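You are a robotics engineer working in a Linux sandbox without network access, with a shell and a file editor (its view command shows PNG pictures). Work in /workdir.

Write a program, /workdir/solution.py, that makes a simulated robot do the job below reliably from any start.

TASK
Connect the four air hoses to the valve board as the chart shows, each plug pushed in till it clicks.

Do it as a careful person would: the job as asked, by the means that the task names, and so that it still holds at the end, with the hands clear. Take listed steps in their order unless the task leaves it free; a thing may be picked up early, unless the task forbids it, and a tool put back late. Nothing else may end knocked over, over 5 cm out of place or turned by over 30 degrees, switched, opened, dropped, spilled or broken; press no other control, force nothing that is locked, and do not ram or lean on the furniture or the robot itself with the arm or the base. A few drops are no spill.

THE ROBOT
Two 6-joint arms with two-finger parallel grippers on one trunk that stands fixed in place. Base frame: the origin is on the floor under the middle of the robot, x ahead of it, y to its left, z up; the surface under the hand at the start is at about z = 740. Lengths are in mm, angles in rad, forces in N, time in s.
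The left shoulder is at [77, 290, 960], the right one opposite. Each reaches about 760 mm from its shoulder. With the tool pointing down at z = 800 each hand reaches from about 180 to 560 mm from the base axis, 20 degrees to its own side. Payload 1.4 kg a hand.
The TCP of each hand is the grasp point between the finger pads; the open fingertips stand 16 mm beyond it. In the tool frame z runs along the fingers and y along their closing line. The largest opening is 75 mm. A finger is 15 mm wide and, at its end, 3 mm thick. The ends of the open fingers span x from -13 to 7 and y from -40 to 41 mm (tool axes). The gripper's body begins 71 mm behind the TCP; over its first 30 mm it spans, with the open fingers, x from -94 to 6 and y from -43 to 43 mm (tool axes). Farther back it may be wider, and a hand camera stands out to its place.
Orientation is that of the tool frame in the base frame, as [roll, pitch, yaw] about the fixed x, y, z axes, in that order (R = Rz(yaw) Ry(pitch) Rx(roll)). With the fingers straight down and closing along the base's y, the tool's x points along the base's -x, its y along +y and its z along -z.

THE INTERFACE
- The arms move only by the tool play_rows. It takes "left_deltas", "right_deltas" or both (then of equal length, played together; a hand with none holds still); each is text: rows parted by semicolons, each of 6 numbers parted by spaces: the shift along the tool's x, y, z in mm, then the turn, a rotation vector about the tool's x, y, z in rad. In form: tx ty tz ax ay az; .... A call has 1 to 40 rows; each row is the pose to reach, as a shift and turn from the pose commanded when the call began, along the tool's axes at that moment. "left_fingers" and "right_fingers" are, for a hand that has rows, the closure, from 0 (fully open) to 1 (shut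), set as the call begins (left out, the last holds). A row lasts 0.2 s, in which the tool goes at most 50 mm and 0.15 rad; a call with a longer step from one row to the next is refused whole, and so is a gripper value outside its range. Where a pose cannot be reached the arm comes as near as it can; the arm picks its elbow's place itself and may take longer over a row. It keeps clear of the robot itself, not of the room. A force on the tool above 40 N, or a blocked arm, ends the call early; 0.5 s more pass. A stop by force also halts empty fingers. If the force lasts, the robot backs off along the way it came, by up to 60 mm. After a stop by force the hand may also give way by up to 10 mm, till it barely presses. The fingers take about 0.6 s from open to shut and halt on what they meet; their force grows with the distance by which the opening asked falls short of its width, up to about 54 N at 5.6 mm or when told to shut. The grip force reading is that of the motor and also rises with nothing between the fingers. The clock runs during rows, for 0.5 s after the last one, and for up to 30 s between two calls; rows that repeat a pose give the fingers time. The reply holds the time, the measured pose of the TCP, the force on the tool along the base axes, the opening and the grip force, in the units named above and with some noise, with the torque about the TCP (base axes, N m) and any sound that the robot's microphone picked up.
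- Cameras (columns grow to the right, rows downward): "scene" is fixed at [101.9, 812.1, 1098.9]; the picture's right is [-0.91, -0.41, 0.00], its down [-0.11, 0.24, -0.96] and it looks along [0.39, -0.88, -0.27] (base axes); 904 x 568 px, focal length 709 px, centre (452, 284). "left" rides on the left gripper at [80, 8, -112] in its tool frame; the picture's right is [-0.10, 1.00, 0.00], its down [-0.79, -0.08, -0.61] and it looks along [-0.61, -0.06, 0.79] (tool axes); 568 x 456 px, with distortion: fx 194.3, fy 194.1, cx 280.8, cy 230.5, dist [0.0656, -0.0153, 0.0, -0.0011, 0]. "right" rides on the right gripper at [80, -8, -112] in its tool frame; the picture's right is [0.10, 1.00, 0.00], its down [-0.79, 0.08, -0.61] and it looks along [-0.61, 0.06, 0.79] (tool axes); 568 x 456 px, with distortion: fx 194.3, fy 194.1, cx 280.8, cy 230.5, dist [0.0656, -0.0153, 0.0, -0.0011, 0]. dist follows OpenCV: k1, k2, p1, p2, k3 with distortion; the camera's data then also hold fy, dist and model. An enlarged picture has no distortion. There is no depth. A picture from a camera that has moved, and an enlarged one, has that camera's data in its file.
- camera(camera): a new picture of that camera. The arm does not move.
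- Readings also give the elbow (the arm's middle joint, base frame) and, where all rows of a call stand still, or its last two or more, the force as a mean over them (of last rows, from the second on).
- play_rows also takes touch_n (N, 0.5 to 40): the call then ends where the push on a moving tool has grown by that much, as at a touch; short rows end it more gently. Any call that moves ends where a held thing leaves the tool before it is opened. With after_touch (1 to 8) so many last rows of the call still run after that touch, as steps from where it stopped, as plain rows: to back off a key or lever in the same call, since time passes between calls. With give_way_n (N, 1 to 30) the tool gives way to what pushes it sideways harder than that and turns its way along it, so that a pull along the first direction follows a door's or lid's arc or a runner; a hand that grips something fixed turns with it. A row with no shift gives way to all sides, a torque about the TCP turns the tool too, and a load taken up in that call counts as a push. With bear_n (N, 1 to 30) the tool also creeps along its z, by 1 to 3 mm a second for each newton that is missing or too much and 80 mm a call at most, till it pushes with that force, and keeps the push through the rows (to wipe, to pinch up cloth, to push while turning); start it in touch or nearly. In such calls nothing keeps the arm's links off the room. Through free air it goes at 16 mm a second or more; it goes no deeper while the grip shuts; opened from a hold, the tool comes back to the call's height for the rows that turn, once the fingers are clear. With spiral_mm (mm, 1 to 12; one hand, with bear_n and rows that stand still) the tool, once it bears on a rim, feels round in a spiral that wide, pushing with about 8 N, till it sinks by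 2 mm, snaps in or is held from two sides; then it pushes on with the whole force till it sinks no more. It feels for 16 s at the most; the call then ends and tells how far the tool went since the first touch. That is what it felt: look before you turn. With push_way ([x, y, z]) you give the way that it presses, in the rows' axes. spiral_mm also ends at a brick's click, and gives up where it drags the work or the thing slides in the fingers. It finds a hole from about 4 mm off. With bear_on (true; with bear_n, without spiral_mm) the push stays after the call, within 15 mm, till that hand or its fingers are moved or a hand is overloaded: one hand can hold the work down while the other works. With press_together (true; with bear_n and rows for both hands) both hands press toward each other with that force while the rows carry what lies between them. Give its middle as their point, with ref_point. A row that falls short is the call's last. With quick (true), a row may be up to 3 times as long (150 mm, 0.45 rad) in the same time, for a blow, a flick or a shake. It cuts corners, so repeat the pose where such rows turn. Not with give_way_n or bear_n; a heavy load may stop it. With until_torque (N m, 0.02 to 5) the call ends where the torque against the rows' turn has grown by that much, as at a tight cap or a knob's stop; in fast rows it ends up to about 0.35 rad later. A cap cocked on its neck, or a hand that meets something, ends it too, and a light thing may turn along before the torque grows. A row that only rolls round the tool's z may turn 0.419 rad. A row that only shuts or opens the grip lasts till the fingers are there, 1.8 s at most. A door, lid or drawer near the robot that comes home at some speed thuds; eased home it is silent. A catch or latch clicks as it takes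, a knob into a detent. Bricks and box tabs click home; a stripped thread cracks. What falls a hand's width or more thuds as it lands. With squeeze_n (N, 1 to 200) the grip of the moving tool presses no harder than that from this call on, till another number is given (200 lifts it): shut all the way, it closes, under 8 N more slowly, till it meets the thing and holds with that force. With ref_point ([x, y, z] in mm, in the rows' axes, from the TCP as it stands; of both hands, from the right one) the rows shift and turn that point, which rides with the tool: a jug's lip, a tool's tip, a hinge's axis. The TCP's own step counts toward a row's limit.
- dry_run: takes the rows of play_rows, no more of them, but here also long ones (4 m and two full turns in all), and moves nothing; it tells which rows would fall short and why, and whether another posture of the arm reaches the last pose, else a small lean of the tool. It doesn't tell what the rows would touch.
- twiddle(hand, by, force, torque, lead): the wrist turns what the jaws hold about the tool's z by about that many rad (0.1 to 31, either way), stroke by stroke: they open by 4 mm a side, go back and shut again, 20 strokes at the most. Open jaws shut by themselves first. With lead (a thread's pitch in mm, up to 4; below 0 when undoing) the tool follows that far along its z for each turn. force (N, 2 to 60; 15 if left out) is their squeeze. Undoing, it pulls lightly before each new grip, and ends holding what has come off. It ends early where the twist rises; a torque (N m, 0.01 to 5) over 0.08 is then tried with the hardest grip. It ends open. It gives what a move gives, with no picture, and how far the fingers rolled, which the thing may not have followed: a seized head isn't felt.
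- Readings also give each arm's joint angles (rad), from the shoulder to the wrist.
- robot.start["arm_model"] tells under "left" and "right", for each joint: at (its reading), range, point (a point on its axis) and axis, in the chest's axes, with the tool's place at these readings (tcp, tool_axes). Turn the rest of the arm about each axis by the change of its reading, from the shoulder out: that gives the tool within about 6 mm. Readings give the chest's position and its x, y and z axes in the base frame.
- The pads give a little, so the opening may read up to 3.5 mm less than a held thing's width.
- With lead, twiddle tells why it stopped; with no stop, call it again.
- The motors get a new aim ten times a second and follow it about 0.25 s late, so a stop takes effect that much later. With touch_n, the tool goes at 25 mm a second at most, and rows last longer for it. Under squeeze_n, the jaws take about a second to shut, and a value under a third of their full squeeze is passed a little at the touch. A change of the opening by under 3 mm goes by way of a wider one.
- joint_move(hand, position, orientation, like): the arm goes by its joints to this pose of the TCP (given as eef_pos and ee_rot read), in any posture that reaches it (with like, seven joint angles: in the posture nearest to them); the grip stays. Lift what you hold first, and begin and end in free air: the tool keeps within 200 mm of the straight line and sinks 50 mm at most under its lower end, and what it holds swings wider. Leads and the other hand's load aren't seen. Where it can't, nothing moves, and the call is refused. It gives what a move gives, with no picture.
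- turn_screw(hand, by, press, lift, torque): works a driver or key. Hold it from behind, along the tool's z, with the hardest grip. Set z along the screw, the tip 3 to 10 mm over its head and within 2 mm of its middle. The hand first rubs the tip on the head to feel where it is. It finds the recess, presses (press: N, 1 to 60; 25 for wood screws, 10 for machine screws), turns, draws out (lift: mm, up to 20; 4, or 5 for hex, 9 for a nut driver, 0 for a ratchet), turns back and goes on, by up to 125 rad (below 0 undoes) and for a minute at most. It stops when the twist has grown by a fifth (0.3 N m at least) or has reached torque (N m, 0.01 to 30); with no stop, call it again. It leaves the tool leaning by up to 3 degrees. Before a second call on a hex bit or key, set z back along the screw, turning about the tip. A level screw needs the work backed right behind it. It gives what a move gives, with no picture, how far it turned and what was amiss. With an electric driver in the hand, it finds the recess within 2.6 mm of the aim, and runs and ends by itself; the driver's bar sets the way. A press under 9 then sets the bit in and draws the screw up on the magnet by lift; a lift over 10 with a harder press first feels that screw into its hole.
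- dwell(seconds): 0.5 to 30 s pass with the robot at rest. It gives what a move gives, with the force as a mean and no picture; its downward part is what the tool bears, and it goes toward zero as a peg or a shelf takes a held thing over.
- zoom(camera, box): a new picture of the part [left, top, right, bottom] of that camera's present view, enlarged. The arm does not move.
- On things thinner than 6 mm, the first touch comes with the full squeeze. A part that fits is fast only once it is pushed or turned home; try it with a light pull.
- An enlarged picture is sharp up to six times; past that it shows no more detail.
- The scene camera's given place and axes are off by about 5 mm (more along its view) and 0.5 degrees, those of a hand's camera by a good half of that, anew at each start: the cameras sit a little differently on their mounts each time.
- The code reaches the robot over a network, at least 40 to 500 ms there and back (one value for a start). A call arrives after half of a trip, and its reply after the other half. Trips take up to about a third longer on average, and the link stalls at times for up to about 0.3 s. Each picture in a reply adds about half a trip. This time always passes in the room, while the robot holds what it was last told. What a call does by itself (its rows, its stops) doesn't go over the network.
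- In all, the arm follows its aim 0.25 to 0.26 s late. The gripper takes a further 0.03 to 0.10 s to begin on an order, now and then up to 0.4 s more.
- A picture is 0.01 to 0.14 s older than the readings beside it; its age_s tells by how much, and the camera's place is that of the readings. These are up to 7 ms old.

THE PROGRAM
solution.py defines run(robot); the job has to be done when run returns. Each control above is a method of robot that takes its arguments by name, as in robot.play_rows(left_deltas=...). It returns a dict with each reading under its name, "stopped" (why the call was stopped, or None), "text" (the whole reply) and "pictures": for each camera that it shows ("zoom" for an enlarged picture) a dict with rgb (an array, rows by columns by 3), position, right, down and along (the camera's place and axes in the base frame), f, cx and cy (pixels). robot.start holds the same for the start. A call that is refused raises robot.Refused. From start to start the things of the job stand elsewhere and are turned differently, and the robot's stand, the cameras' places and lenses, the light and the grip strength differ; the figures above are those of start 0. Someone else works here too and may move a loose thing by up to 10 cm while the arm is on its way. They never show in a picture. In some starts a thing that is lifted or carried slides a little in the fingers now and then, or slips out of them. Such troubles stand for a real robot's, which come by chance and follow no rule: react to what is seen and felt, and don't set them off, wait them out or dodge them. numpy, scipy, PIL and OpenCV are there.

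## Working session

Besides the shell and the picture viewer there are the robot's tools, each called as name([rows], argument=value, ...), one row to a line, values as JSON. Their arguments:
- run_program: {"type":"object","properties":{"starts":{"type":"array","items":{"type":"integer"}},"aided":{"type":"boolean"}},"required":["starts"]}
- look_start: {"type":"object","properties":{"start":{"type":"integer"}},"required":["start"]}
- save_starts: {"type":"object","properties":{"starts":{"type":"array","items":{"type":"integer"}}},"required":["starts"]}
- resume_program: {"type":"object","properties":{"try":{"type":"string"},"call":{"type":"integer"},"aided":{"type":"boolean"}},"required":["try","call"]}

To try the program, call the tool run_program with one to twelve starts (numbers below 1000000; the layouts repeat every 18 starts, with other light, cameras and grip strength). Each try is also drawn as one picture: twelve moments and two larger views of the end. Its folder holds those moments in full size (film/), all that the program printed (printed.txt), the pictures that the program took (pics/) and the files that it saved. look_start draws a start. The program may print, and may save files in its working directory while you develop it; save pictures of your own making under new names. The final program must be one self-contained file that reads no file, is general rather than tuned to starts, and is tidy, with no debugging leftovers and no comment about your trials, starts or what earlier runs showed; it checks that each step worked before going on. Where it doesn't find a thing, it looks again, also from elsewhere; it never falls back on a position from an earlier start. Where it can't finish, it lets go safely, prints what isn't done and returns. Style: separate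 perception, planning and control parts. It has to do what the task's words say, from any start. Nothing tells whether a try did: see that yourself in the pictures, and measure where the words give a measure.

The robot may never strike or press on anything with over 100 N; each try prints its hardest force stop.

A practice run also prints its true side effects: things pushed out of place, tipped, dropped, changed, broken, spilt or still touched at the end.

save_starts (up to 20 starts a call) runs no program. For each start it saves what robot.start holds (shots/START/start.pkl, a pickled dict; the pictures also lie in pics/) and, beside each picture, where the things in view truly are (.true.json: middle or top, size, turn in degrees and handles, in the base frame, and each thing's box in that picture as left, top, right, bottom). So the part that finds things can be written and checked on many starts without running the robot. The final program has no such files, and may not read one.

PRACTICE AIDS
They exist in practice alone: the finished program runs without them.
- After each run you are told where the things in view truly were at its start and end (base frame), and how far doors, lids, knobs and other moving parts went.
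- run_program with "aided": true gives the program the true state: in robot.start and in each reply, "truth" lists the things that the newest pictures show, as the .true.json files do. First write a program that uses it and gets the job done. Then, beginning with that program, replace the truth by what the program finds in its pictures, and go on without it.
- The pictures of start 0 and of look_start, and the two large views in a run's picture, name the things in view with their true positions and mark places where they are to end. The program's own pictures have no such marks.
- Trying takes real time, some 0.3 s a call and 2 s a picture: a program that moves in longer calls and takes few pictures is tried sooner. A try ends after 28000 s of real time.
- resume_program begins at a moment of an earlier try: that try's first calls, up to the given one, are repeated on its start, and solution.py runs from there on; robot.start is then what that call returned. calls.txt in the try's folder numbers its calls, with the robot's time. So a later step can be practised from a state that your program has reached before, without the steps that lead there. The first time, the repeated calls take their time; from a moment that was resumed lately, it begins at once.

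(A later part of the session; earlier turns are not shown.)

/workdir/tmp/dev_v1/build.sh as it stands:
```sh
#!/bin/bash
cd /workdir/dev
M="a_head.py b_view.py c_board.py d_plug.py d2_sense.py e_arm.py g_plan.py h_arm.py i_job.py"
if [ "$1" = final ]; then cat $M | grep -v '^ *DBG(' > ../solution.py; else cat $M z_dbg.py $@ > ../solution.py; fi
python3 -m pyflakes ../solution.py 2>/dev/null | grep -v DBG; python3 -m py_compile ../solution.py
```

```bash
cd /workdir/dev; python3 st.py 024_start39 024_start42 024_start40 | cut -c1-260; tail -8 /workdir/runs/024_start39/dbg.txt | cut -c1-260
```

```text
== 024_start39
  50 r green  P  -51. -184. >L1        c  0.2 [36 0 0 g26 c0.0] gap15.5 H.76 r snap P12.6
  82 l blue   P -150.  261. >-125,318  c  8.0 [15 0 0 g26 c0.0] gap15.9 
 105 l yellow P -144.  119. >-160,318  c  8.0 [15 0 180 g26 c0.0] gap15.5 
 126 l red    P -197.  209. >-190,318  c  8.0 [15 0 180 g26 c0.0] gap15.5  {stopped in row 6 (left hand): the force on the tool passed i}
 148 l blue   S -114.  128. >-151,139  c 12.8 [15 -9 0 g10 c9.2] 
 151 l blue   S -114.  128. >-151,139  c 12.4 [15 -9 0 g10 c12.5] 
 154 l blue   S -114.  128. >-151,139  c 11.9 [15 -9 0 g10 c10.2] 
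 157 l blue   S -114.  128. >-151,139  c 11.9 [15 -9 0 g10 c12.3] 
 160 l blue   S -114.  128. >-151,139  c 11.9 [15 -9 0 g10 c11.0] 
 163 l blue   S -114.  128. >-151,139  c 11.9 [15 -9 0 g10 c11.9] 
 166 l blue   S -114.  128. >-151,139  c 10.7 [15 9 180 g10 c9.3] 
 169 l blue   S -114.  128. >-151,139  c 10.7 [15 -9 0 g10 c8.0] 
 172 l blue   S -114.  128. >-151,139  c 10.7 [15 -9 0 g10 c11.8] 
 175 l blue   S -114.  128. >-151,139  c 10.7 [15 -9 0 g10 c9.3] 
 178 l blue   S -114.  128. >-151,139  c 10.7 [15 -9 0 g10 c12.9] 
 181 l blue   S -114.  128. >-151,139  c 10.7 [15 -9 0 g10 c9.3] 
 184 l blue   S -114.  128. >-151,139  c 10.7 [15 -9 0 g10 c10.8] 
 187 l blue   S -114.  128. >-151,139  c 10.7 [15 -9 0 g10 c10.8] 
 190 l blue   S -114.  128. >-151,139  c 10.7 [15 -9 0 g10 c10.2] 
 193 l blue   S -114.  128. >-151,139  c 10.7 [15 -9 0 g10 c9.9] 
 196 l blue   S -114.  128. >-151,139  c 10.7 [15 -9 0 g10 c8.1] 
 199 l blue   S -114.  128. >-151,139  c 10.7 [15 -9 0 g10 c8.9] 
 202 l blue   S -114.  128. >-151,139  c 10.7 [15 -9 0 g10 c8.5] 
 205 l blue   S -114.  128. >-151,139  c 10.7 [15 -9 0 g10 c11.4] 
 208 l blue   S -114.  128. >-151,139  c 10.7 [15 -9 0 g10 c10.8] 
 211 l blue   S -114.  128. >-151,139  c 10.7 [15 -9 0 g10 c11.3] 
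 214 l blue   S -114.  128. >-151,139  c 10.7 [15 -9 0 g10 c11.6] 
 217 l blue   S -114.  128. >-151,139  c 10.7 [15 -9 0 g10 c8.7] 
 220 l blue   S -114.  128. >-151,139  c 10.7 [15 -9 0 g10 c12.0] 
 223 l blue   S -114.  128. >-151,139  c 10.7 [15 -9 0 g10 c11.8] 
 226 l blue   S -114.  128. >-151,139  c 10.7 [15 -9 0 g10 c10.2] 
 229 l blue   S -114.  128. >-151,139  c 10.7 [15 -9 0 g10 c12.1] 
 232 l blue   S -114.  128. >-151,139  c 10.7 [15 -9 0 g10 c12.6] 
 235 l blue   S -114.  128. >-151,139  c 10.7 [15 -9 0 g10 c8.8] 
 238 l blue   S -114.  128. >-151,139  c 10.7 [15 -9 0 g10 c9.1] 
 241 l blue   S -114.  128. >-151,139  c 10.7 [15 -9 0 g10 c9.7] 
 244 l blue   S -114.  128. >-151,139  c 10.7 [15 -9 0 g10 c8.6] 
 247 l blue   S -114.  128. >-151,139  c 10.7 [15 -9 0 g10 c11.5] 
 250 l blue   S -114.  128. >-151,139  c 10.7 [15 -9 0 g10 c12.3] 
 253 l blue   S -114.  128. >-151,139  c 10.7 [15 -9 0 g10 c11.9] 
 256 l blue   S -114.  128. >-151,139  c 10.7 [15 -9 0 g10 c12.0] 
 259 l blue   S -114.  128. >-151,139  c 10.7 [15 -9 0 g10 c8.1] 
 262 l blue   S -114.  128. >-151,139  c 10.7 [15 -9 0 g10 c10.2] 
 265 l blue   S -114.  128. >-151,139  c 10.7 [15 -9 0 g10 c11.9] 
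273 >> Not done: no plug has clicked into C1, C2, 1A, 1B, 2A, 2B, L2
 268 l blue   S -114.  128. >-151,139  c 10.7 [15 -9 0 g10 c10.9] 
== 024_start42
  50 l red    P -121.  276. >-85,318   c  2.0 [15 0 0 g26 c0.0] gap15.9 
  71 l yellow P -154.  150. >-135,318  c  2.0 [15 0 180 g26 c0.0] gap15.5 
  92 l blue   P -187.   12. >-175,318  c  2.4 [0 0 180 g26 c0.4] gap15.6 
 115 l green  P -122.  -80. >2B        c  2.5 [36 0 0 g26 c0.0] gap15.5 H.70 r snap P12.7
 153 l red    S  -34.  244. >-65,266   c 11.6 [15 0 0 g15 c0.0]  {stopped in row 1 (left hand): the force on the tool passed i}gap0.0  !!the fingers have no proper hold on the red hose.
 180 l red    S  -45.  268. >-76,291   c 12.4 [15 0 0 g15 c0.0] gap2.0  {heard: thud, thud, thud}
 213 r green  P  -24.  194. >L1        c  0.8 [42 0 -16 g32 c3.3]  {stopped in row 4 (right hand): the force on the tool passed } !!the fingers don't get down to the green hose.
 242 r green  P  -24.  193. >L1        c  2.0 [42 -8 -8 g29 c4.8] gap15.2 H.70 r snap P12.5
 285 l blue   P -102.   -7. >1A        c  0.3 [36 0 0 g22 c1.5] gap15.5 H.71 r snap P12.5
 328 l blue   P -178.  326. >C2        c  0.2 [36 8 0 g26 c0.3] gap14.8 H.66 r snap P12.1
 371 l yellow P -130.  -18. >2A        c  2.7 [36 0 0 g26 c0.0] gap15.5 H.66 rrr snap P12.6
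500 >> Not done: no plug has clicked into C1, 1B
 418 r yellow P -148.  243. >L2        c  0.0 [36 0 0 g26 c0.0] gap15.5 H.73 r snap P12.3
== 024_start40
  50 r green  P  -64. -163. >L1        c  0.9 [36 0 16 g32 c0.9] gap15.4 H.74 r snap P12.7
  82 l green  P  -76.  129. >2B        c  0.0 [36 0 0 g26 c0.0] gap15.4 H.65 r snap P12.1
 116 l blue   P -105.  250. >-100,318  c -6.0 [15 0 0 g26 c0.0] gap15.9 
 138 l yellow P -167.  228. >-190,318  c -6.0 [15 0 0 g26 c0.0] gap15.9 
 159 l blue   P -100.  -21. >1A        c  1.5 [36 16 0 g22 c6.5] gap14.3  {stopped in row 8 (left hand): the held thing left the tool; } !!the blue hose slipped out.
 181 l blue   P -104.  -13. >1A        c  1.2 [36 16 0 g26 c2.3] gap14.9 H.68 r snap P12.4
 214 l blue   P -107.  339. >C2        c  0.0 [36 0 0 g26 c0.0] gap15.4 H.63 r snap P12.2
 250 l yellow S -161.  144. >-125,154  c  5.5 [15 0 0 g15 c0.0] gap2.2 
 273 l red    P -161.   91. >-90,318   c -1.2 [15 -10 165 g32 c4.3] gap13.8 
 294 l red    P  -68.  248. >-90,318   c -5.2 [15 0 0 g26 c0.0] gap15.7 
 316 l red    P  -90.  -22. >1B        c  0.0 [36 0 0 g26 c0.0] gap15.4 H.72 rr snap P12.5
 352 l red    P -106.  295. >C1        c  0.0 [36 0 0 g26 c0.0] gap15.4 H.68 r snap P13.
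 384 l yellow P -141.   -8. >2A        c  8.5 [36 0 0 g26 c0.0] gap15.4 H.69 r snap P12.7
 415 r yellow P -190.  230. >L2        c  0.0 [36 8 0 g26 c0.3] gap15.4 H.73 r snap P12.5
265   approach [-112.9  127.7    2.8] h 79 q 0.00 grip [15. -9.  0.] gap 10 cost 10.2 was 1.9
265 PLUGS r(-178,-22,-90;1.2) r(-195,315,91;0.6) y(-138,-18,-87;1.4) y(-167,319,90;0.5) g(-98,125,73;1.2) b(-101,-21,-86;1.7) b(-133,315,96;0.5) cpu 195 real 706
265 STEP left blue [-114.  128.    3.] Stretch port False place (array([-151.,  139.,    3.]), np.float64(78.0)) grip [15. -9.  0.] gap 10 cost 10.7
268   approach [-112.7  127.7    2.8] h 80 q 0.00 grip [15. -9.  0.] gap 10 cost 11.9 was 1.9
268 PLUGS r(-178,-22,-90;1.2) r(-195,315,91;0.6) y(-138,-18,-87;1.4) y(-167,319,90;0.5) g(-98,125,73;1.2) b(-101,-21,-86;1.7) b(-133,315,96;0.5) cpu 200 real 717
268 STEP left blue [-114.  128.    3.] Stretch port False place (array([-151.,  139.,    3.]), np.float64(78.0)) grip [15. -9.  0.] gap 10 cost 10.7
271   approach [-112.8  127.7    2.8] h 79 q 0.00 grip [15. -9.  0.] gap 10 cost 10.9 was 1.9
273 >> Not done: no plug has clicked into C1, C2, 1A, 1B, 2A, 2B, L2
```

```bash
cd /workdir/dev; ls -la; wc -l *.py | tail -40; cat build.sh
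```

```text
total 368
drwxr-xr-x 2 agent agent  4096 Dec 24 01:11 .
drwxr-xr-x 9 agent agent  4096 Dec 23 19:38 ..
-rw-r--r-- 1 agent agent  5780 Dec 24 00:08 a_head.py
-rw-r--r-- 1 agent agent  2829 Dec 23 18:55 b_view.py
-rw-r--r-- 1 agent agent  2037 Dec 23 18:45 base.py
-rwxr-xr-x 1 agent agent   346 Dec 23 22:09 build.sh
-rw-r--r-- 1 agent agent  9888 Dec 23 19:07 c_board.py
-rw-r--r-- 1 agent agent  2993 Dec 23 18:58 ctl0.py
-rw-r--r-- 1 agent agent  9294 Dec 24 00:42 d2_sense.py
-rw-r--r-- 1 agent agent  9163 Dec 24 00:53 d_plug.py
-rw-r--r-- 1 agent agent   713 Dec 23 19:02 dbg.py
-rw-r--r-- 1 agent agent  1153 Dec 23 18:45 e1.py
-rw-r--r-- 1 agent agent   988 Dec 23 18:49 e2.py
-rw-r--r-- 1 agent agent  1574 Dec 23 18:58 e3.py
-rw-r--r-- 1 agent agent  7180 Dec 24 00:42 e_arm.py
-rw-r--r-- 1 agent agent   788 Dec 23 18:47 fit1.py
-rw-r--r-- 1 agent agent   772 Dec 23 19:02 fit2.py
-rw-r--r-- 1 agent agent 20767 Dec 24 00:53 g_plan.py
-rw-r--r-- 1 agent agent  1347 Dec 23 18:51 geo1.py
-rw-r--r-- 1 agent agent  1460 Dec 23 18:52 geo2.py
-rw-r--r-- 1 agent agent  1302 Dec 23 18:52 geo3.py
-rw-r--r-- 1 agent agent   973 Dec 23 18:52 geo4.py
-rw-r--r-- 1 agent agent  1495 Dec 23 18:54 glyph.py
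-rw-r--r-- 1 agent agent  9225 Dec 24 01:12 h_arm.py
-rw-r--r-- 1 agent agent  6631 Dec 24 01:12 i_ins.py
-rw-r--r-- 1 agent agent 10358 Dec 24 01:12 i_job.py
-rw-r--r-- 1 agent agent   985 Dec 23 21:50 lay.py
-rw-r--r-- 1 agent agent  2513 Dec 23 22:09 ld.py
-rw-r--r-- 1 agent agent   848 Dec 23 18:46 mont.py
-rw-r--r-- 1 agent agent  3123 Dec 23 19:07 p1.py
-rw-r--r-- 1 agent agent   522 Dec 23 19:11 p2.py
-rw-r--r-- 1 agent agent  3588 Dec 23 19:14 p3.py
-rw-r--r-- 1 agent agent   509 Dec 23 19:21 p4.py
-rw-r--r-- 1 agent agent   727 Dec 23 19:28 p5.py
-rw-r--r-- 1 agent agent  1365 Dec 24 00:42 p6.py
-rw-r--r-- 1 agent agent  1140 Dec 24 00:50 p7.py
-rw-r--r-- 1 agent agent  1528 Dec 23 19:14 pc.py
-rw-r--r-- 1 agent agent  1413 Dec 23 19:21 pr.py
-rw-r--r-- 1 agent agent  1141 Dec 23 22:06 r2.py
-rw-r--r-- 1 agent agent  1460 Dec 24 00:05 r3.py
-rw-r--r-- 1 agent agent   988 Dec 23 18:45 reach.py
-rw-r--r-- 1 agent agent   910 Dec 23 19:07 rec.py
-rw-r--r-- 1 agent agent   488 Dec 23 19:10 show.py
-rw-r--r-- 1 agent agent  1232 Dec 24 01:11 st.py
-rw-r--r-- 1 agent agent  3811 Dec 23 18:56 t_ba.py
-rw-r--r-- 1 agent agent  1742 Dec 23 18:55 t_board.py
-rw-r--r-- 1 agent agent  2092 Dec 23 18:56 t_cal.py
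-rw-r--r-- 1 agent agent  1090 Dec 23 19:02 t_plug.py
-rw-r--r-- 1 agent agent   818 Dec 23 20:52 tr.py
-rw-r--r-- 1 agent agent   908 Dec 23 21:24 v1.py
-rw-r--r-- 1 agent agent  4710 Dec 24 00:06 v10.py
-rw-r--r-- 1 agent agent  2702 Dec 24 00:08 v11.py
-rw-r--r-- 1 agent agent   447 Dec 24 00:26 v12.py
-rw-r--r-- 1 agent agent   806 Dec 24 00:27 v13.py
-rw-r--r-- 1 agent agent  1237 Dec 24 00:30 v14.py
-rw-r--r-- 1 agent agent   761 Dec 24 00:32 v15.py
-rw-r--r-- 1 agent agent   575 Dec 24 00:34 v16.py
-rw-r--r-- 1 agent agent   776 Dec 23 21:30 v2.py
-rw-r--r-- 1 agent agent  1286 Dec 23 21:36 v3.py
-rw-r--r-- 1 agent agent   511 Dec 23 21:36 v4.py
-rw-r--r-- 1 agent agent  2429 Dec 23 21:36 v5.py
-rw-r--r-- 1 agent agent  1051 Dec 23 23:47 v6.py
-rw-r--r-- 1 agent agent  4557 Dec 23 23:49 v7.py
-rw-r--r-- 1 agent agent  1310 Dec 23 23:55 v8.py
-rw-r--r-- 1 agent agent  1910 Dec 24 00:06 v9.py
-rw-r--r-- 1 agent agent  1325 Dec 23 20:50 x1.py
-rw-r--r-- 1 agent agent  2538 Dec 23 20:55 x2.py
-rw-r--r-- 1 agent agent  1980 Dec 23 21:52 x3.py
-rw-r--r-- 1 agent agent  1502 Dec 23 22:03 x4.py
-rw-r--r-- 1 agent agent  1218 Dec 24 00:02 x5.py
-rw-r--r-- 1 agent agent  3414 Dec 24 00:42 z_dbg.py
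-rw-r--r-- 1 agent agent  1496 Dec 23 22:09 z_res.py
    11 p5.py
    22 p6.py
    16 p7.py
    23 pc.py
    18 pr.py
    17 r2.py
    20 r3.py
    23 reach.py
    17 rec.py
    11 show.py
    20 st.py
    67 t_ba.py
    28 t_board.py
    32 t_cal.py
    21 t_plug.py
    14 tr.py
    13 v1.py
    59 v10.py
    40 v11.py
     8 v12.py
    11 v13.py
    16 v14.py
    14 v15.py
     7 v16.py
    11 v2.py
    18 v3.py
     8 v4.py
    33 v5.py
    15 v6.py
    65 v7.py
    17 v8.py
    26 v9.py
    21 x1.py
    35 x2.py
    29 x3.py
    22 x4.py
    21 x5.py
    55 z_dbg.py
    23 z_res.py
  3284 total
#!/bin/bash
cd /workdir/dev
M="a_head.py b_view.py c_board.py d_plug.py d2_sense.py e_arm.py g_plan.py h_arm.py i_ins.py i_job.py"
if [ "$1" = final ]; then cat $M | grep -v '^ *DBG(' > ../solution.py; else cat $M z_dbg.py $@ > ../solution.py; fi
python3 -m pyflakes ../solution.py 2>/dev/null | grep -v DBG; python3 -m py_compile ../solution.py
```

```bash
cd /workdir/dev; cat a_head.py b_view.py c_board.py
```

```text
"""Connect the four air hoses to the valve board as its chart shows.

Everything is worked out in the board's frame: the origin lies on the table under the middle of the row of
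ports, x points into the board, y to the left and z up.  Lengths are in mm, angles in rad, forces in N.
"""
import contextlib
import functools
import itertools
from dataclasses import dataclass, field, replace

import cv2
import numpy as np
from scipy import ndimage
from scipy.optimize import least_squares
from scipy.spatial.transform import Rotation

# ======================================================================================================
# The parts and the hand
# ======================================================================================================
HANDS = ("left", "right")
COLOURS = ("red", "yellow", "green", "blue")
BIT = {colour: 1 << index for index, colour in enumerate(COLOURS)}
TABLE_Z = 740.0

PORT_NAMES = ("C1", "C2", "1A", "1B", "2A", "2B", "L1", "L2")
PORT_Y = np.array([196.0, 144.0, 75.0, 25.0, -25.0, -75.0, -144.0, -196.0])
PORT_Z = 45.0
RING_RADII = (5.0, 9.9)
PLATE_FRONT, PLATE_TOP, PLATE_HALF = -4.0, 8.0, 216.0
BLOCK_TOP = 84.0
BLOCK_SPANS = ((-212.0, -180.0), (-160.0, -128.0), (-98.0, 98.0), (128.0, 160.0), (180.0, 212.0))

# The lettering over the ports: pen strokes of each sign, and for each port the two signs' left ends,
# their base line over the port and their size.
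STROKES = {
    "1": ([(1.1, 10), (5, 12.2), (5, 1)], [(1, 1), (8.3, 1)]),
    "2": ([(1.4, 9.9), (2.5, 11.5), (4.9, 12.1), (7.1, 11.5), (8.1, 9.6), (7, 7.4), (2.5, 3.4), (1.2, 1), (8.4, 1)],),
    "A": ([(1.4, 1), (6.4, 12), (11.5, 1)], [(3.2, 4.1), (9.6, 4.1)]),
    "B": ([(8, 6.8), (10.6, 5.2), (10.7, 2.5), (8.2, 1), (1.3, 1), (1.3, 12), (7.8, 12), (10, 11), (10.1, 9), (8, 6.9),
           (1.3, 6.8)],),
    "C": ([(11.2, 9.9), (9.4, 11.6), (6.6, 12.1), (3.6, 11.3), (1.8, 9), (1.3, 6.5), (1.8, 4), (3.6, 1.7), (6.6, 0.9),
           (9.4, 1.4), (11.3, 3.4)],),
    "L": ([(1.4, 12), (1.4, 1), (9.2, 1)],),
}
LETTERING = ((-11.9, 2.4, 20.6, 1.0), (-11.9, 2.2, 20.6, 1.0), (-11.7, -1.2, 20.7, 1.0), (-11.6, -0.6, 20.6, 1.0),
             (-11.9, -1.2, 20.6, 1.0), (-12.0, -0.5, 20.5, 1.0), (-10.9, 1.6, 20.1, 1.07), (-10.7, 1.0, 20.1, 1.07))
LABEL_RISE, LABEL_FRONT = 27.0, -0.25

# A plug along its own x, from the middle of its coloured body.
BODY_HALF, NUT_END, PIN_END, COLLAR_END = 10.85, 18.3, 31.3, -19.5
HEX_FLAT, HEX_CORNER = 7.25, 8.37
PIN_TIP, SEATED_DEPTH = np.array([PIN_END, 0, 0]), 12.5

# A hose: from plug to plug when straight; from a port to the other plug when drawn out, and when it begins to
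# push that plug away; how far a narrow loop stands out from the board.
HOSE_RADIUS = 2.75
HOSE_LENGTH, HOSE_SPAN, HOSE_SLACK, LOOP_REACH = 340.0, 290.0, 240.0, 165.0

# The hand in the tool's frame: for each depth along the fingers, how far a finger reaches along -x and how thick it is.
FINGER_DEPTHS = (-71.0, -54.0, -40.0, -16.0, 0.0, 16.0)
FINGER_FRONTS = (-94.0, -75.0, -48.0, -27.0, -15.0, -4.0)
FINGER_THICKNESS = (29.0, 22.0, 16.0, 6.6, 4.5, 2.5)
FINGER_TIP = np.array([7.0, 0.0, 16.0])
CAMERA_MIDDLE, CAMERA_HALF = np.array([86.0, 0.0, -120.0]), np.array([15.0, 22.0, 15.0])
FULL_GAP = 75.0
STAND_FRONT, STAND_TOP = 203.0, 872.0  # base frame: the camera's middle keeps before or above the robot's own stand


# ======================================================================================================
# Geometry
# ======================================================================================================
def turn(vector):
    return cv2.Rodrigues(np.asarray(vector, float))[0]


def turn_of(matrix):
    return Rotation.from_matrix(matrix).as_rotvec()


def apply(matrix, vector):
    return (matrix @ vector[..., None])[..., 0]


def unit(vector):
    return vector / np.linalg.norm(vector)


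def wrap(angle):
    return (angle + np.pi) % (2 * np.pi) - np.pi


@dataclass
class Pose:
    """A rigid frame, or a row of them: its origin p and its axes, the columns of R."""
    p: np.ndarray
    R: np.ndarray

    def __matmul__(self, other):
        return Pose(self.p + apply(self.R, other.p), self.R @ other.R)

    def __call__(self, points):
        return np.asarray(points, float) @ np.swapaxes(self.R, -1, -2) + self.p

    def __getitem__(self, index):
        return Pose(self.p[index], self.R[index])

    def inverse(self):
        back = np.swapaxes(self.R, -1, -2)
        return Pose(-apply(back, self.p), back)

    def moved(self, shift):
        return Pose(self.p + shift, self.R)

    def changed(self, step):
        """Shifted by step[:3] and turned about its origin by step[3:], both along the outer axes."""
        return Pose(self.p + step[:3], turn(step[3:]) @ self.R)

    def step_to(self, other):
        return np.concatenate([other.p - self.p, turn_of(other.R @ np.swapaxes(self.R, -1, -2))], -1)

    @property
    def heading(self):
        return np.arctan2(self.R[..., 1, 0], self.R[..., 0, 0])

    def levelled(self):
        return flat_pose(*self.p, self.heading)


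def stack(poses):
    return Pose(np.array([pose.p for pose in poses]), np.array([pose.R for pose in poses]))


def flat_pose(x, y, z, heading):
    return Pose(np.array([x, y, z], float), turn([0, 0, heading]))


def port_point(port):
    return np.array([0.0, PORT_Y[port], PORT_Z])


def plug_at_port(port, depth):
    """A plug in line with a port, its pin's tip `depth` beyond the mouth."""
    return flat_pose(depth - PIN_END, PORT_Y[port], PORT_Z, 0)


def tool_pose(point, heading, lean):
    """Fingers down with the camera behind them, their tips swung forward, towards `heading`, by `lean`."""
    return Pose(np.array(point, float), turn([0, 0, heading]) @ turn([0, np.pi - lean, 0]))


# ======================================================================================================
# Perception: pictures
# ======================================================================================================
@dataclass
class View:
    """A picture without distortion and the pose of its camera (x right, y down, z ahead)."""
    rgb: np.ndarray
    camera: Pose
    f: float
    centre: np.ndarray

    def seen_from(self, camera):
        return View(self.rgb, camera, self.f, self.centre)

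    def pixels(self, points):
        local = (np.asarray(points, float) - self.camera.p) @ self.camera.R
        depth = np.where(local[..., 2:] > 1.0, local[..., 2:], 1e-3)
        return local[..., :2] / depth * self.f + self.centre

    def rays(self, pixels):
        flat = (np.asarray(pixels, float) - self.centre) / self.f
        return np.concatenate([flat, np.ones_like(flat[..., :1])], -1) @ self.camera.R.T

    def on_plane(self, pixels, axis, level):
        rays = self.rays(pixels)
        return self.camera.p + rays * ((level - self.camera.p[axis]) / rays[..., axis:axis + 1])

    def shows(self, pixels, margin=1.0):
        size = np.array(self.rgb.shape[1::-1]) - 1
        return ((pixels >= margin) & (pixels <= size - margin)).all(-1)


def sample(image, pixels, outside=0.0):
    pixels = np.clip(pixels, -1e4, 1e4).astype(np.float32)
    return cv2.remap(image, pixels[..., 0], pixels[..., 1], cv2.INTER_LINEAR, borderValue=(outside,) * 4)


def goldness(rgb):
    rgb = rgb.astype(np.float32)
    return (0.5 * (rgb[..., 0] + rgb[..., 1]) - rgb[..., 2]) / (rgb.sum(-1) + 30)


def brightness(rgb):
    return np.log(rgb.astype(np.float32).mean(-1) + 20)


def peak_offset(before, at, after):
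    """Where, between three samples, the parabola through them has its top."""
    bend = np.minimum(before - 2 * at + after, -1e-9)
    return np.clip(0.5 * (before - after) / bend, -1, 1)


def fit(residuals, start, prior_mean, prior_weight, steps, scale=1.5, rounds=8):
    """Robust Gauss-Newton with a Gaussian prior; `residuals` are in standard deviations.

    Returns the solution, its information matrix and its residuals.
    """
    x = np.array(start, float)
    for _ in range(rounds):
        r = residuals(x)
        jacobian = np.stack([(residuals(x + step) - r) / step.sum() for step in np.diag(steps)], 1)
        weighted = jacobian.T / (1 + (r / scale) ** 2)
        information = weighted @ jacobian + prior_weight
        change = -np.linalg.solve(information, weighted @ r + prior_weight @ (x - prior_mean))
        x += change
        if np.all(np.abs(change) < steps):
            break
    return x, information, residuals(x)


def prior(*sigmas):
    return np.diag(1 / np.square(np.hstack(sigmas)))


POSE_STEPS = np.array([1e-2, 1e-2, 1e-2, 1e-4, 1e-4, 1e-4])


# ======================================================================================================
# Perception: the camera's pose from the board
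# ======================================================================================================
@dataclass
class Mark:
    """A flat pattern on the board's face."""
    port: int
    ring: bool
    point: np.ndarray
    pattern: np.ndarray


MARK_SCALE = 2.5


def draw_mark(width, height, paint):
    fine = 8
    canvas = np.zeros((int(height * MARK_SCALE) * fine, int(width * MARK_SCALE) * fine), np.uint8)
    scale = MARK_SCALE * fine

    def place(points):
        return np.rint(np.array(points) * [scale, -scale] + (np.array(canvas.shape[::-1]) - 1) / 2).astype(np.int32)

    paint(canvas, place, scale)
    small = cv2.resize(canvas, None, fx=1 / fine, fy=1 / fine, interpolation=cv2.INTER_AREA)
    return cv2.GaussianBlur(small.astype(np.float32) / 255, (0, 0), 0.9)


def board_marks():
    def ring(canvas, place, scale):
        across, up = np.meshgrid(*(np.arange(n) - (n - 1) / 2 for n in canvas.shape[::-1]))
        radius = np.hypot(across, up) / scale
        canvas[(radius > RING_RADII[0]) & (radius < RING_RADII[1])] = 255

    def label(port):
        def paint(canvas, place, scale):
            *lefts, base, size = LETTERING[port]
            canvas[:] = 255
            for sign, left in zip(PORT_NAMES[port], lefts):
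                lines = [place(np.array(line) * size + [left, base - LABEL_RISE]) for line in STROKES[sign]]
                cv2.polylines(canvas, lines, False, 0, int(2.4 * size * scale))
        return paint

    marks = []
    for port, y in enumerate(PORT_Y):
        marks.append(Mark(port, True, np.array([0, y, PORT_Z]), draw_mark(25, 25, ring)))
        marks.append(Mark(port, False, np.array([LABEL_FRONT, y, PORT_Z + LABEL_RISE]), draw_mark(28, 17, label(port))))
    return marks


MARKS = board_marks()


def face_grid(point, shape, margin):
    """Points of the board's face around `point`, as a picture of `shape` with `margin` more pixels all round."""
    down, across = (np.arange(-margin, n + margin) - (n - 1) / 2 for n in shape)
    y, z = np.meshgrid(point[1] - across / MARK_SCALE, point[2] - down / MARK_SCALE)
    return np.stack([np.full_like(y, point[0]), y, z], -1)


def mark_scores(view, layers, mark, reach):
    """How well the mark matches when shifted over the face by up to `reach`; None if it is out of the picture."""
    margin = int(reach * MARK_SCALE)
    pixels = view.pixels(face_grid(mark.point, mark.pattern.shape, margin))
    shown = view.shows(pixels)
    if not (shown[margin:-margin, margin:-margin].all() if reach < 6 else shown.mean() > 0.3):
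        return None
    layer = layers[mark.ring]
    patch = sample(layer, pixels, float(layer.mean()))
    patch += np.resize(np.float32([0.004, -0.004, 0.0]), patch.shape)
    return cv2.matchTemplate(patch, mark.pattern, cv2.TM_CCOEFF_NORMED)


def best_shift(scores):
    """The best score and its shift on the face, as a vector of the board's frame."""
    row, column = np.unravel_index(scores[1:-1, 1:-1].argmax(), np.array(scores.shape) - 2)
    around = scores[row:row + 3, column:column + 3]
    middle = (scores.shape[0] - 3) / 2
    shift = np.array([0, middle - column - peak_offset(*around[1]), middle - row - peak_offset(*around[:, 1])])
    return (around[1, 1] if around[1, 1] >= around.max() else 0.0), shift / MARK_SCALE


def match_marks(view, layers, marks, reach, least):
    found = []
    for mark in marks:
        scores = mark_scores(view, layers, mark, reach)
        if scores is not None:
            score, shift = best_shift(scores)
            if score > least:
                found.append((mark, view.pixels(mark.point + shift)))
    return found


def match_edges(view, light, reach):
    """Points of the dark plate's foot and of the blocks' feet, with the pixels where these edges are seen."""
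    along = np.arange(-206.0, 207.0, 8.0)
    on_block = [y for y in along if any(low + 5 < y < high - 5 for low, high in BLOCK_SPANS)]
    points = np.array([(PLATE_FRONT, y, -0.5) for y in along] + [(0.0, y, PLATE_TOP) for y in on_block])
    sign = np.r_[-np.ones(len(along)), np.ones(len(on_block))]
    rise = np.arange(-reach - 1, reach + 1.01, 0.25)
    pixels = view.pixels(points[:, None] + rise[:, None] * [0, 0, 1])
    profile = ndimage.gaussian_filter1d(np.exp(sample(light, pixels)), 1.5, axis=1)
    slope = (profile[:, 2:] - profile[:, :-2]) * sign[:, None]
    rows, top = np.arange(len(points)), slope[:, 1:-1].argmax(1) + 1
    bright, dark = (profile[rows, np.clip(top + 1 + side * 6 * sign.astype(int), 0, len(rise) - 1)] for side in (1, -1))
    good = view.shows(pixels).all(1) & (bright > 1.5 * dark) & (top > 2) & (top < len(rise) - 5)
    seen = rise[top + 1] + 0.25 * peak_offset(slope[rows, top - 1], slope[rows, top], slope[rows, top + 1])
    return points[good], view.pixels(points + seen[:, None] * [0, 0, 1])[good]


def solve_camera(view, guess, spread, found, edges=None):
    """The camera pose that explains the matches best, held loosely to `guess`."""
    points, pixels = np.array([mark.point for mark, _ in found]), np.array([pixel for _, pixel in found])
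    noise = 0.15 + 0.1 * view.f / np.linalg.norm(points - view.camera.p, axis=1, keepdims=True)

    def residuals(step):
        trial = view.seen_from(guess.changed(step))
        errors = ((trial.pixels(points) - pixels) / noise).ravel()
        if edges is None or not len(edges[0]):
            return errors
        rays = trial.rays(edges[1])
        height = trial.camera.p[2] + rays[:, 2] * (edges[0][:, 0] - trial.camera.p[0]) / rays[:, 0]
        return np.r_[errors, (height - edges[0][:, 2]) / 0.6]

    weight = prior([spread[0]] * 3, [spread[1]] * 3)
    step = fit(residuals, guess.step_to(view.camera), np.zeros(6), weight, POSE_STEPS, 12.0, 4)[0]
    step, information, errors = fit(residuals, step, np.zeros(6), weight, POSE_STEPS)
    agree = np.abs(errors[:2 * len(found)]).reshape(-1, 2).max(1) < 4
    return view.seen_from(guess.changed(step)), information - weight, [f for f, ok in zip(found, agree) if ok]


@dataclass
class Fix:
    """A view whose camera was placed by the board's marks."""
    view: View
    information: np.ndarray
    marks: list


def track_board(view, spread=(8.0, 0.04), plugged=(), reach=24.0):
    """Correct a view's camera pose, which is good to about `spread`, by the board; None if too little shows."""
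    layers = {True: goldness(view.rgb), False: brightness(view.rgb)}
    marks = [mark for mark in MARKS if not (mark.ring and mark.port in plugged)]
    guess = view.camera
    maps = [scores for scores in (mark_scores(view, layers, mark, reach) for mark in marks) if scores is not None]
    if len(maps) < 3:
        return None
    votes = sum(cv2.blur(cv2.dilate(np.clip(scores - 0.45, 0, 1), np.ones((9, 9))), (7, 7)) for scores in maps)
    view = view.seen_from(guess.moved(-best_shift(votes)[1]))
    for window, least, with_edges in ((5.5, 0.68, False), (4.0, 0.68, True), (2.0, 0.75, True)):
        found = match_marks(view, layers, marks, window, least)
        if len(found) < 3:
            return None
        edges = match_edges(view, layers[False], window) if with_edges else None
        view, information, found = solve_camera(view, guess, spread, found, edges)
    ports = {mark.port for mark, _ in found}
    if len(found) < 3 or len(ports) < 2 or sum(not mark.ring for mark, _ in found) < 2:
        return None
    return Fix(view, information, found)


def ring_pixels(rgb):
    """The middles of all golden rings in a picture."""
    gold = cv2.GaussianBlur(goldness(rgb), (0, 0), 0.7)
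    middles = []
    for level in np.arange(0.06, 0.26, 0.02):
        outlines, tree = cv2.findContours((gold > level).astype(np.uint8), cv2.RETR_CCOMP, cv2.CHAIN_APPROX_NONE)
        for outline, (_, _, child, parent) in zip(outlines, [] if tree is None else tree[0]):
            if parent >= 0 or child < 0 or len(outline) < 24:
                continue
            middle, (short, long), _ = cv2.fitEllipse(outline)
            oval = abs(cv2.contourArea(outline) / (np.pi * short * long / 4 + 1e-9) - 1) < 0.06 and short > 0.4 * long
            if oval and all(np.hypot(*np.subtract(middle, other)) > 6 for other in middles):
                middles.append(middle)
    return np.array(middles).reshape(-1, 2)


def find_board(view):
    """Place a camera by the board from nothing but its height over the table and its rough tilt."""
    pixels = ring_pixels(view.rgb)
    pixels = pixels[view.rays(pixels)[:, 2] < -0.05]
    spots = view.on_plane(pixels, 2, PORT_Z) @ [1, 1j, 0]
    guesses = []
    for (i, j), (a, b) in itertools.product(itertools.permutations(range(len(spots)), 2),
                                            itertools.combinations(range(len(PORT_Y)), 2)):
        scale = (spots[i] - spots[j]) / (1j * (PORT_Y[a] - PORT_Y[b]))
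        if b - a < 3 or not 0.65 < abs(scale) < 1.6 or abs(np.angle(scale)) > 1.0:
            continue
        origin = spots[i] - scale * 1j * PORT_Y[a]
        gaps = np.abs((origin + scale * 1j * PORT_Y)[:, None] - spots) / abs(scale)
        hits = gaps.min(1) < 10
        if hits.sum() >= 4:
            guesses.append((gaps.min(1)[hits].mean() / 10 - hits.sum(), origin, scale, hits, gaps.argmin(1)))
    for _, origin, scale, hits, nearest in sorted(guesses, key=lambda guess: guess[0])[:6]:
        camera = flat_pose(origin.real, origin.imag, 0, np.angle(scale)).inverse() @ view.camera
        found = [(MARKS[2 * port], pixels[nearest[port]]) for port in np.flatnonzero(hits)]
        rough = solve_camera(view.seen_from(camera), camera, (40.0, 0.05), found)[0]
        fix = track_board(rough, (20.0, 0.08), reach=8.0)
        if fix is not None and len(fix.marks) >= 9:
            return fix
    return None
```

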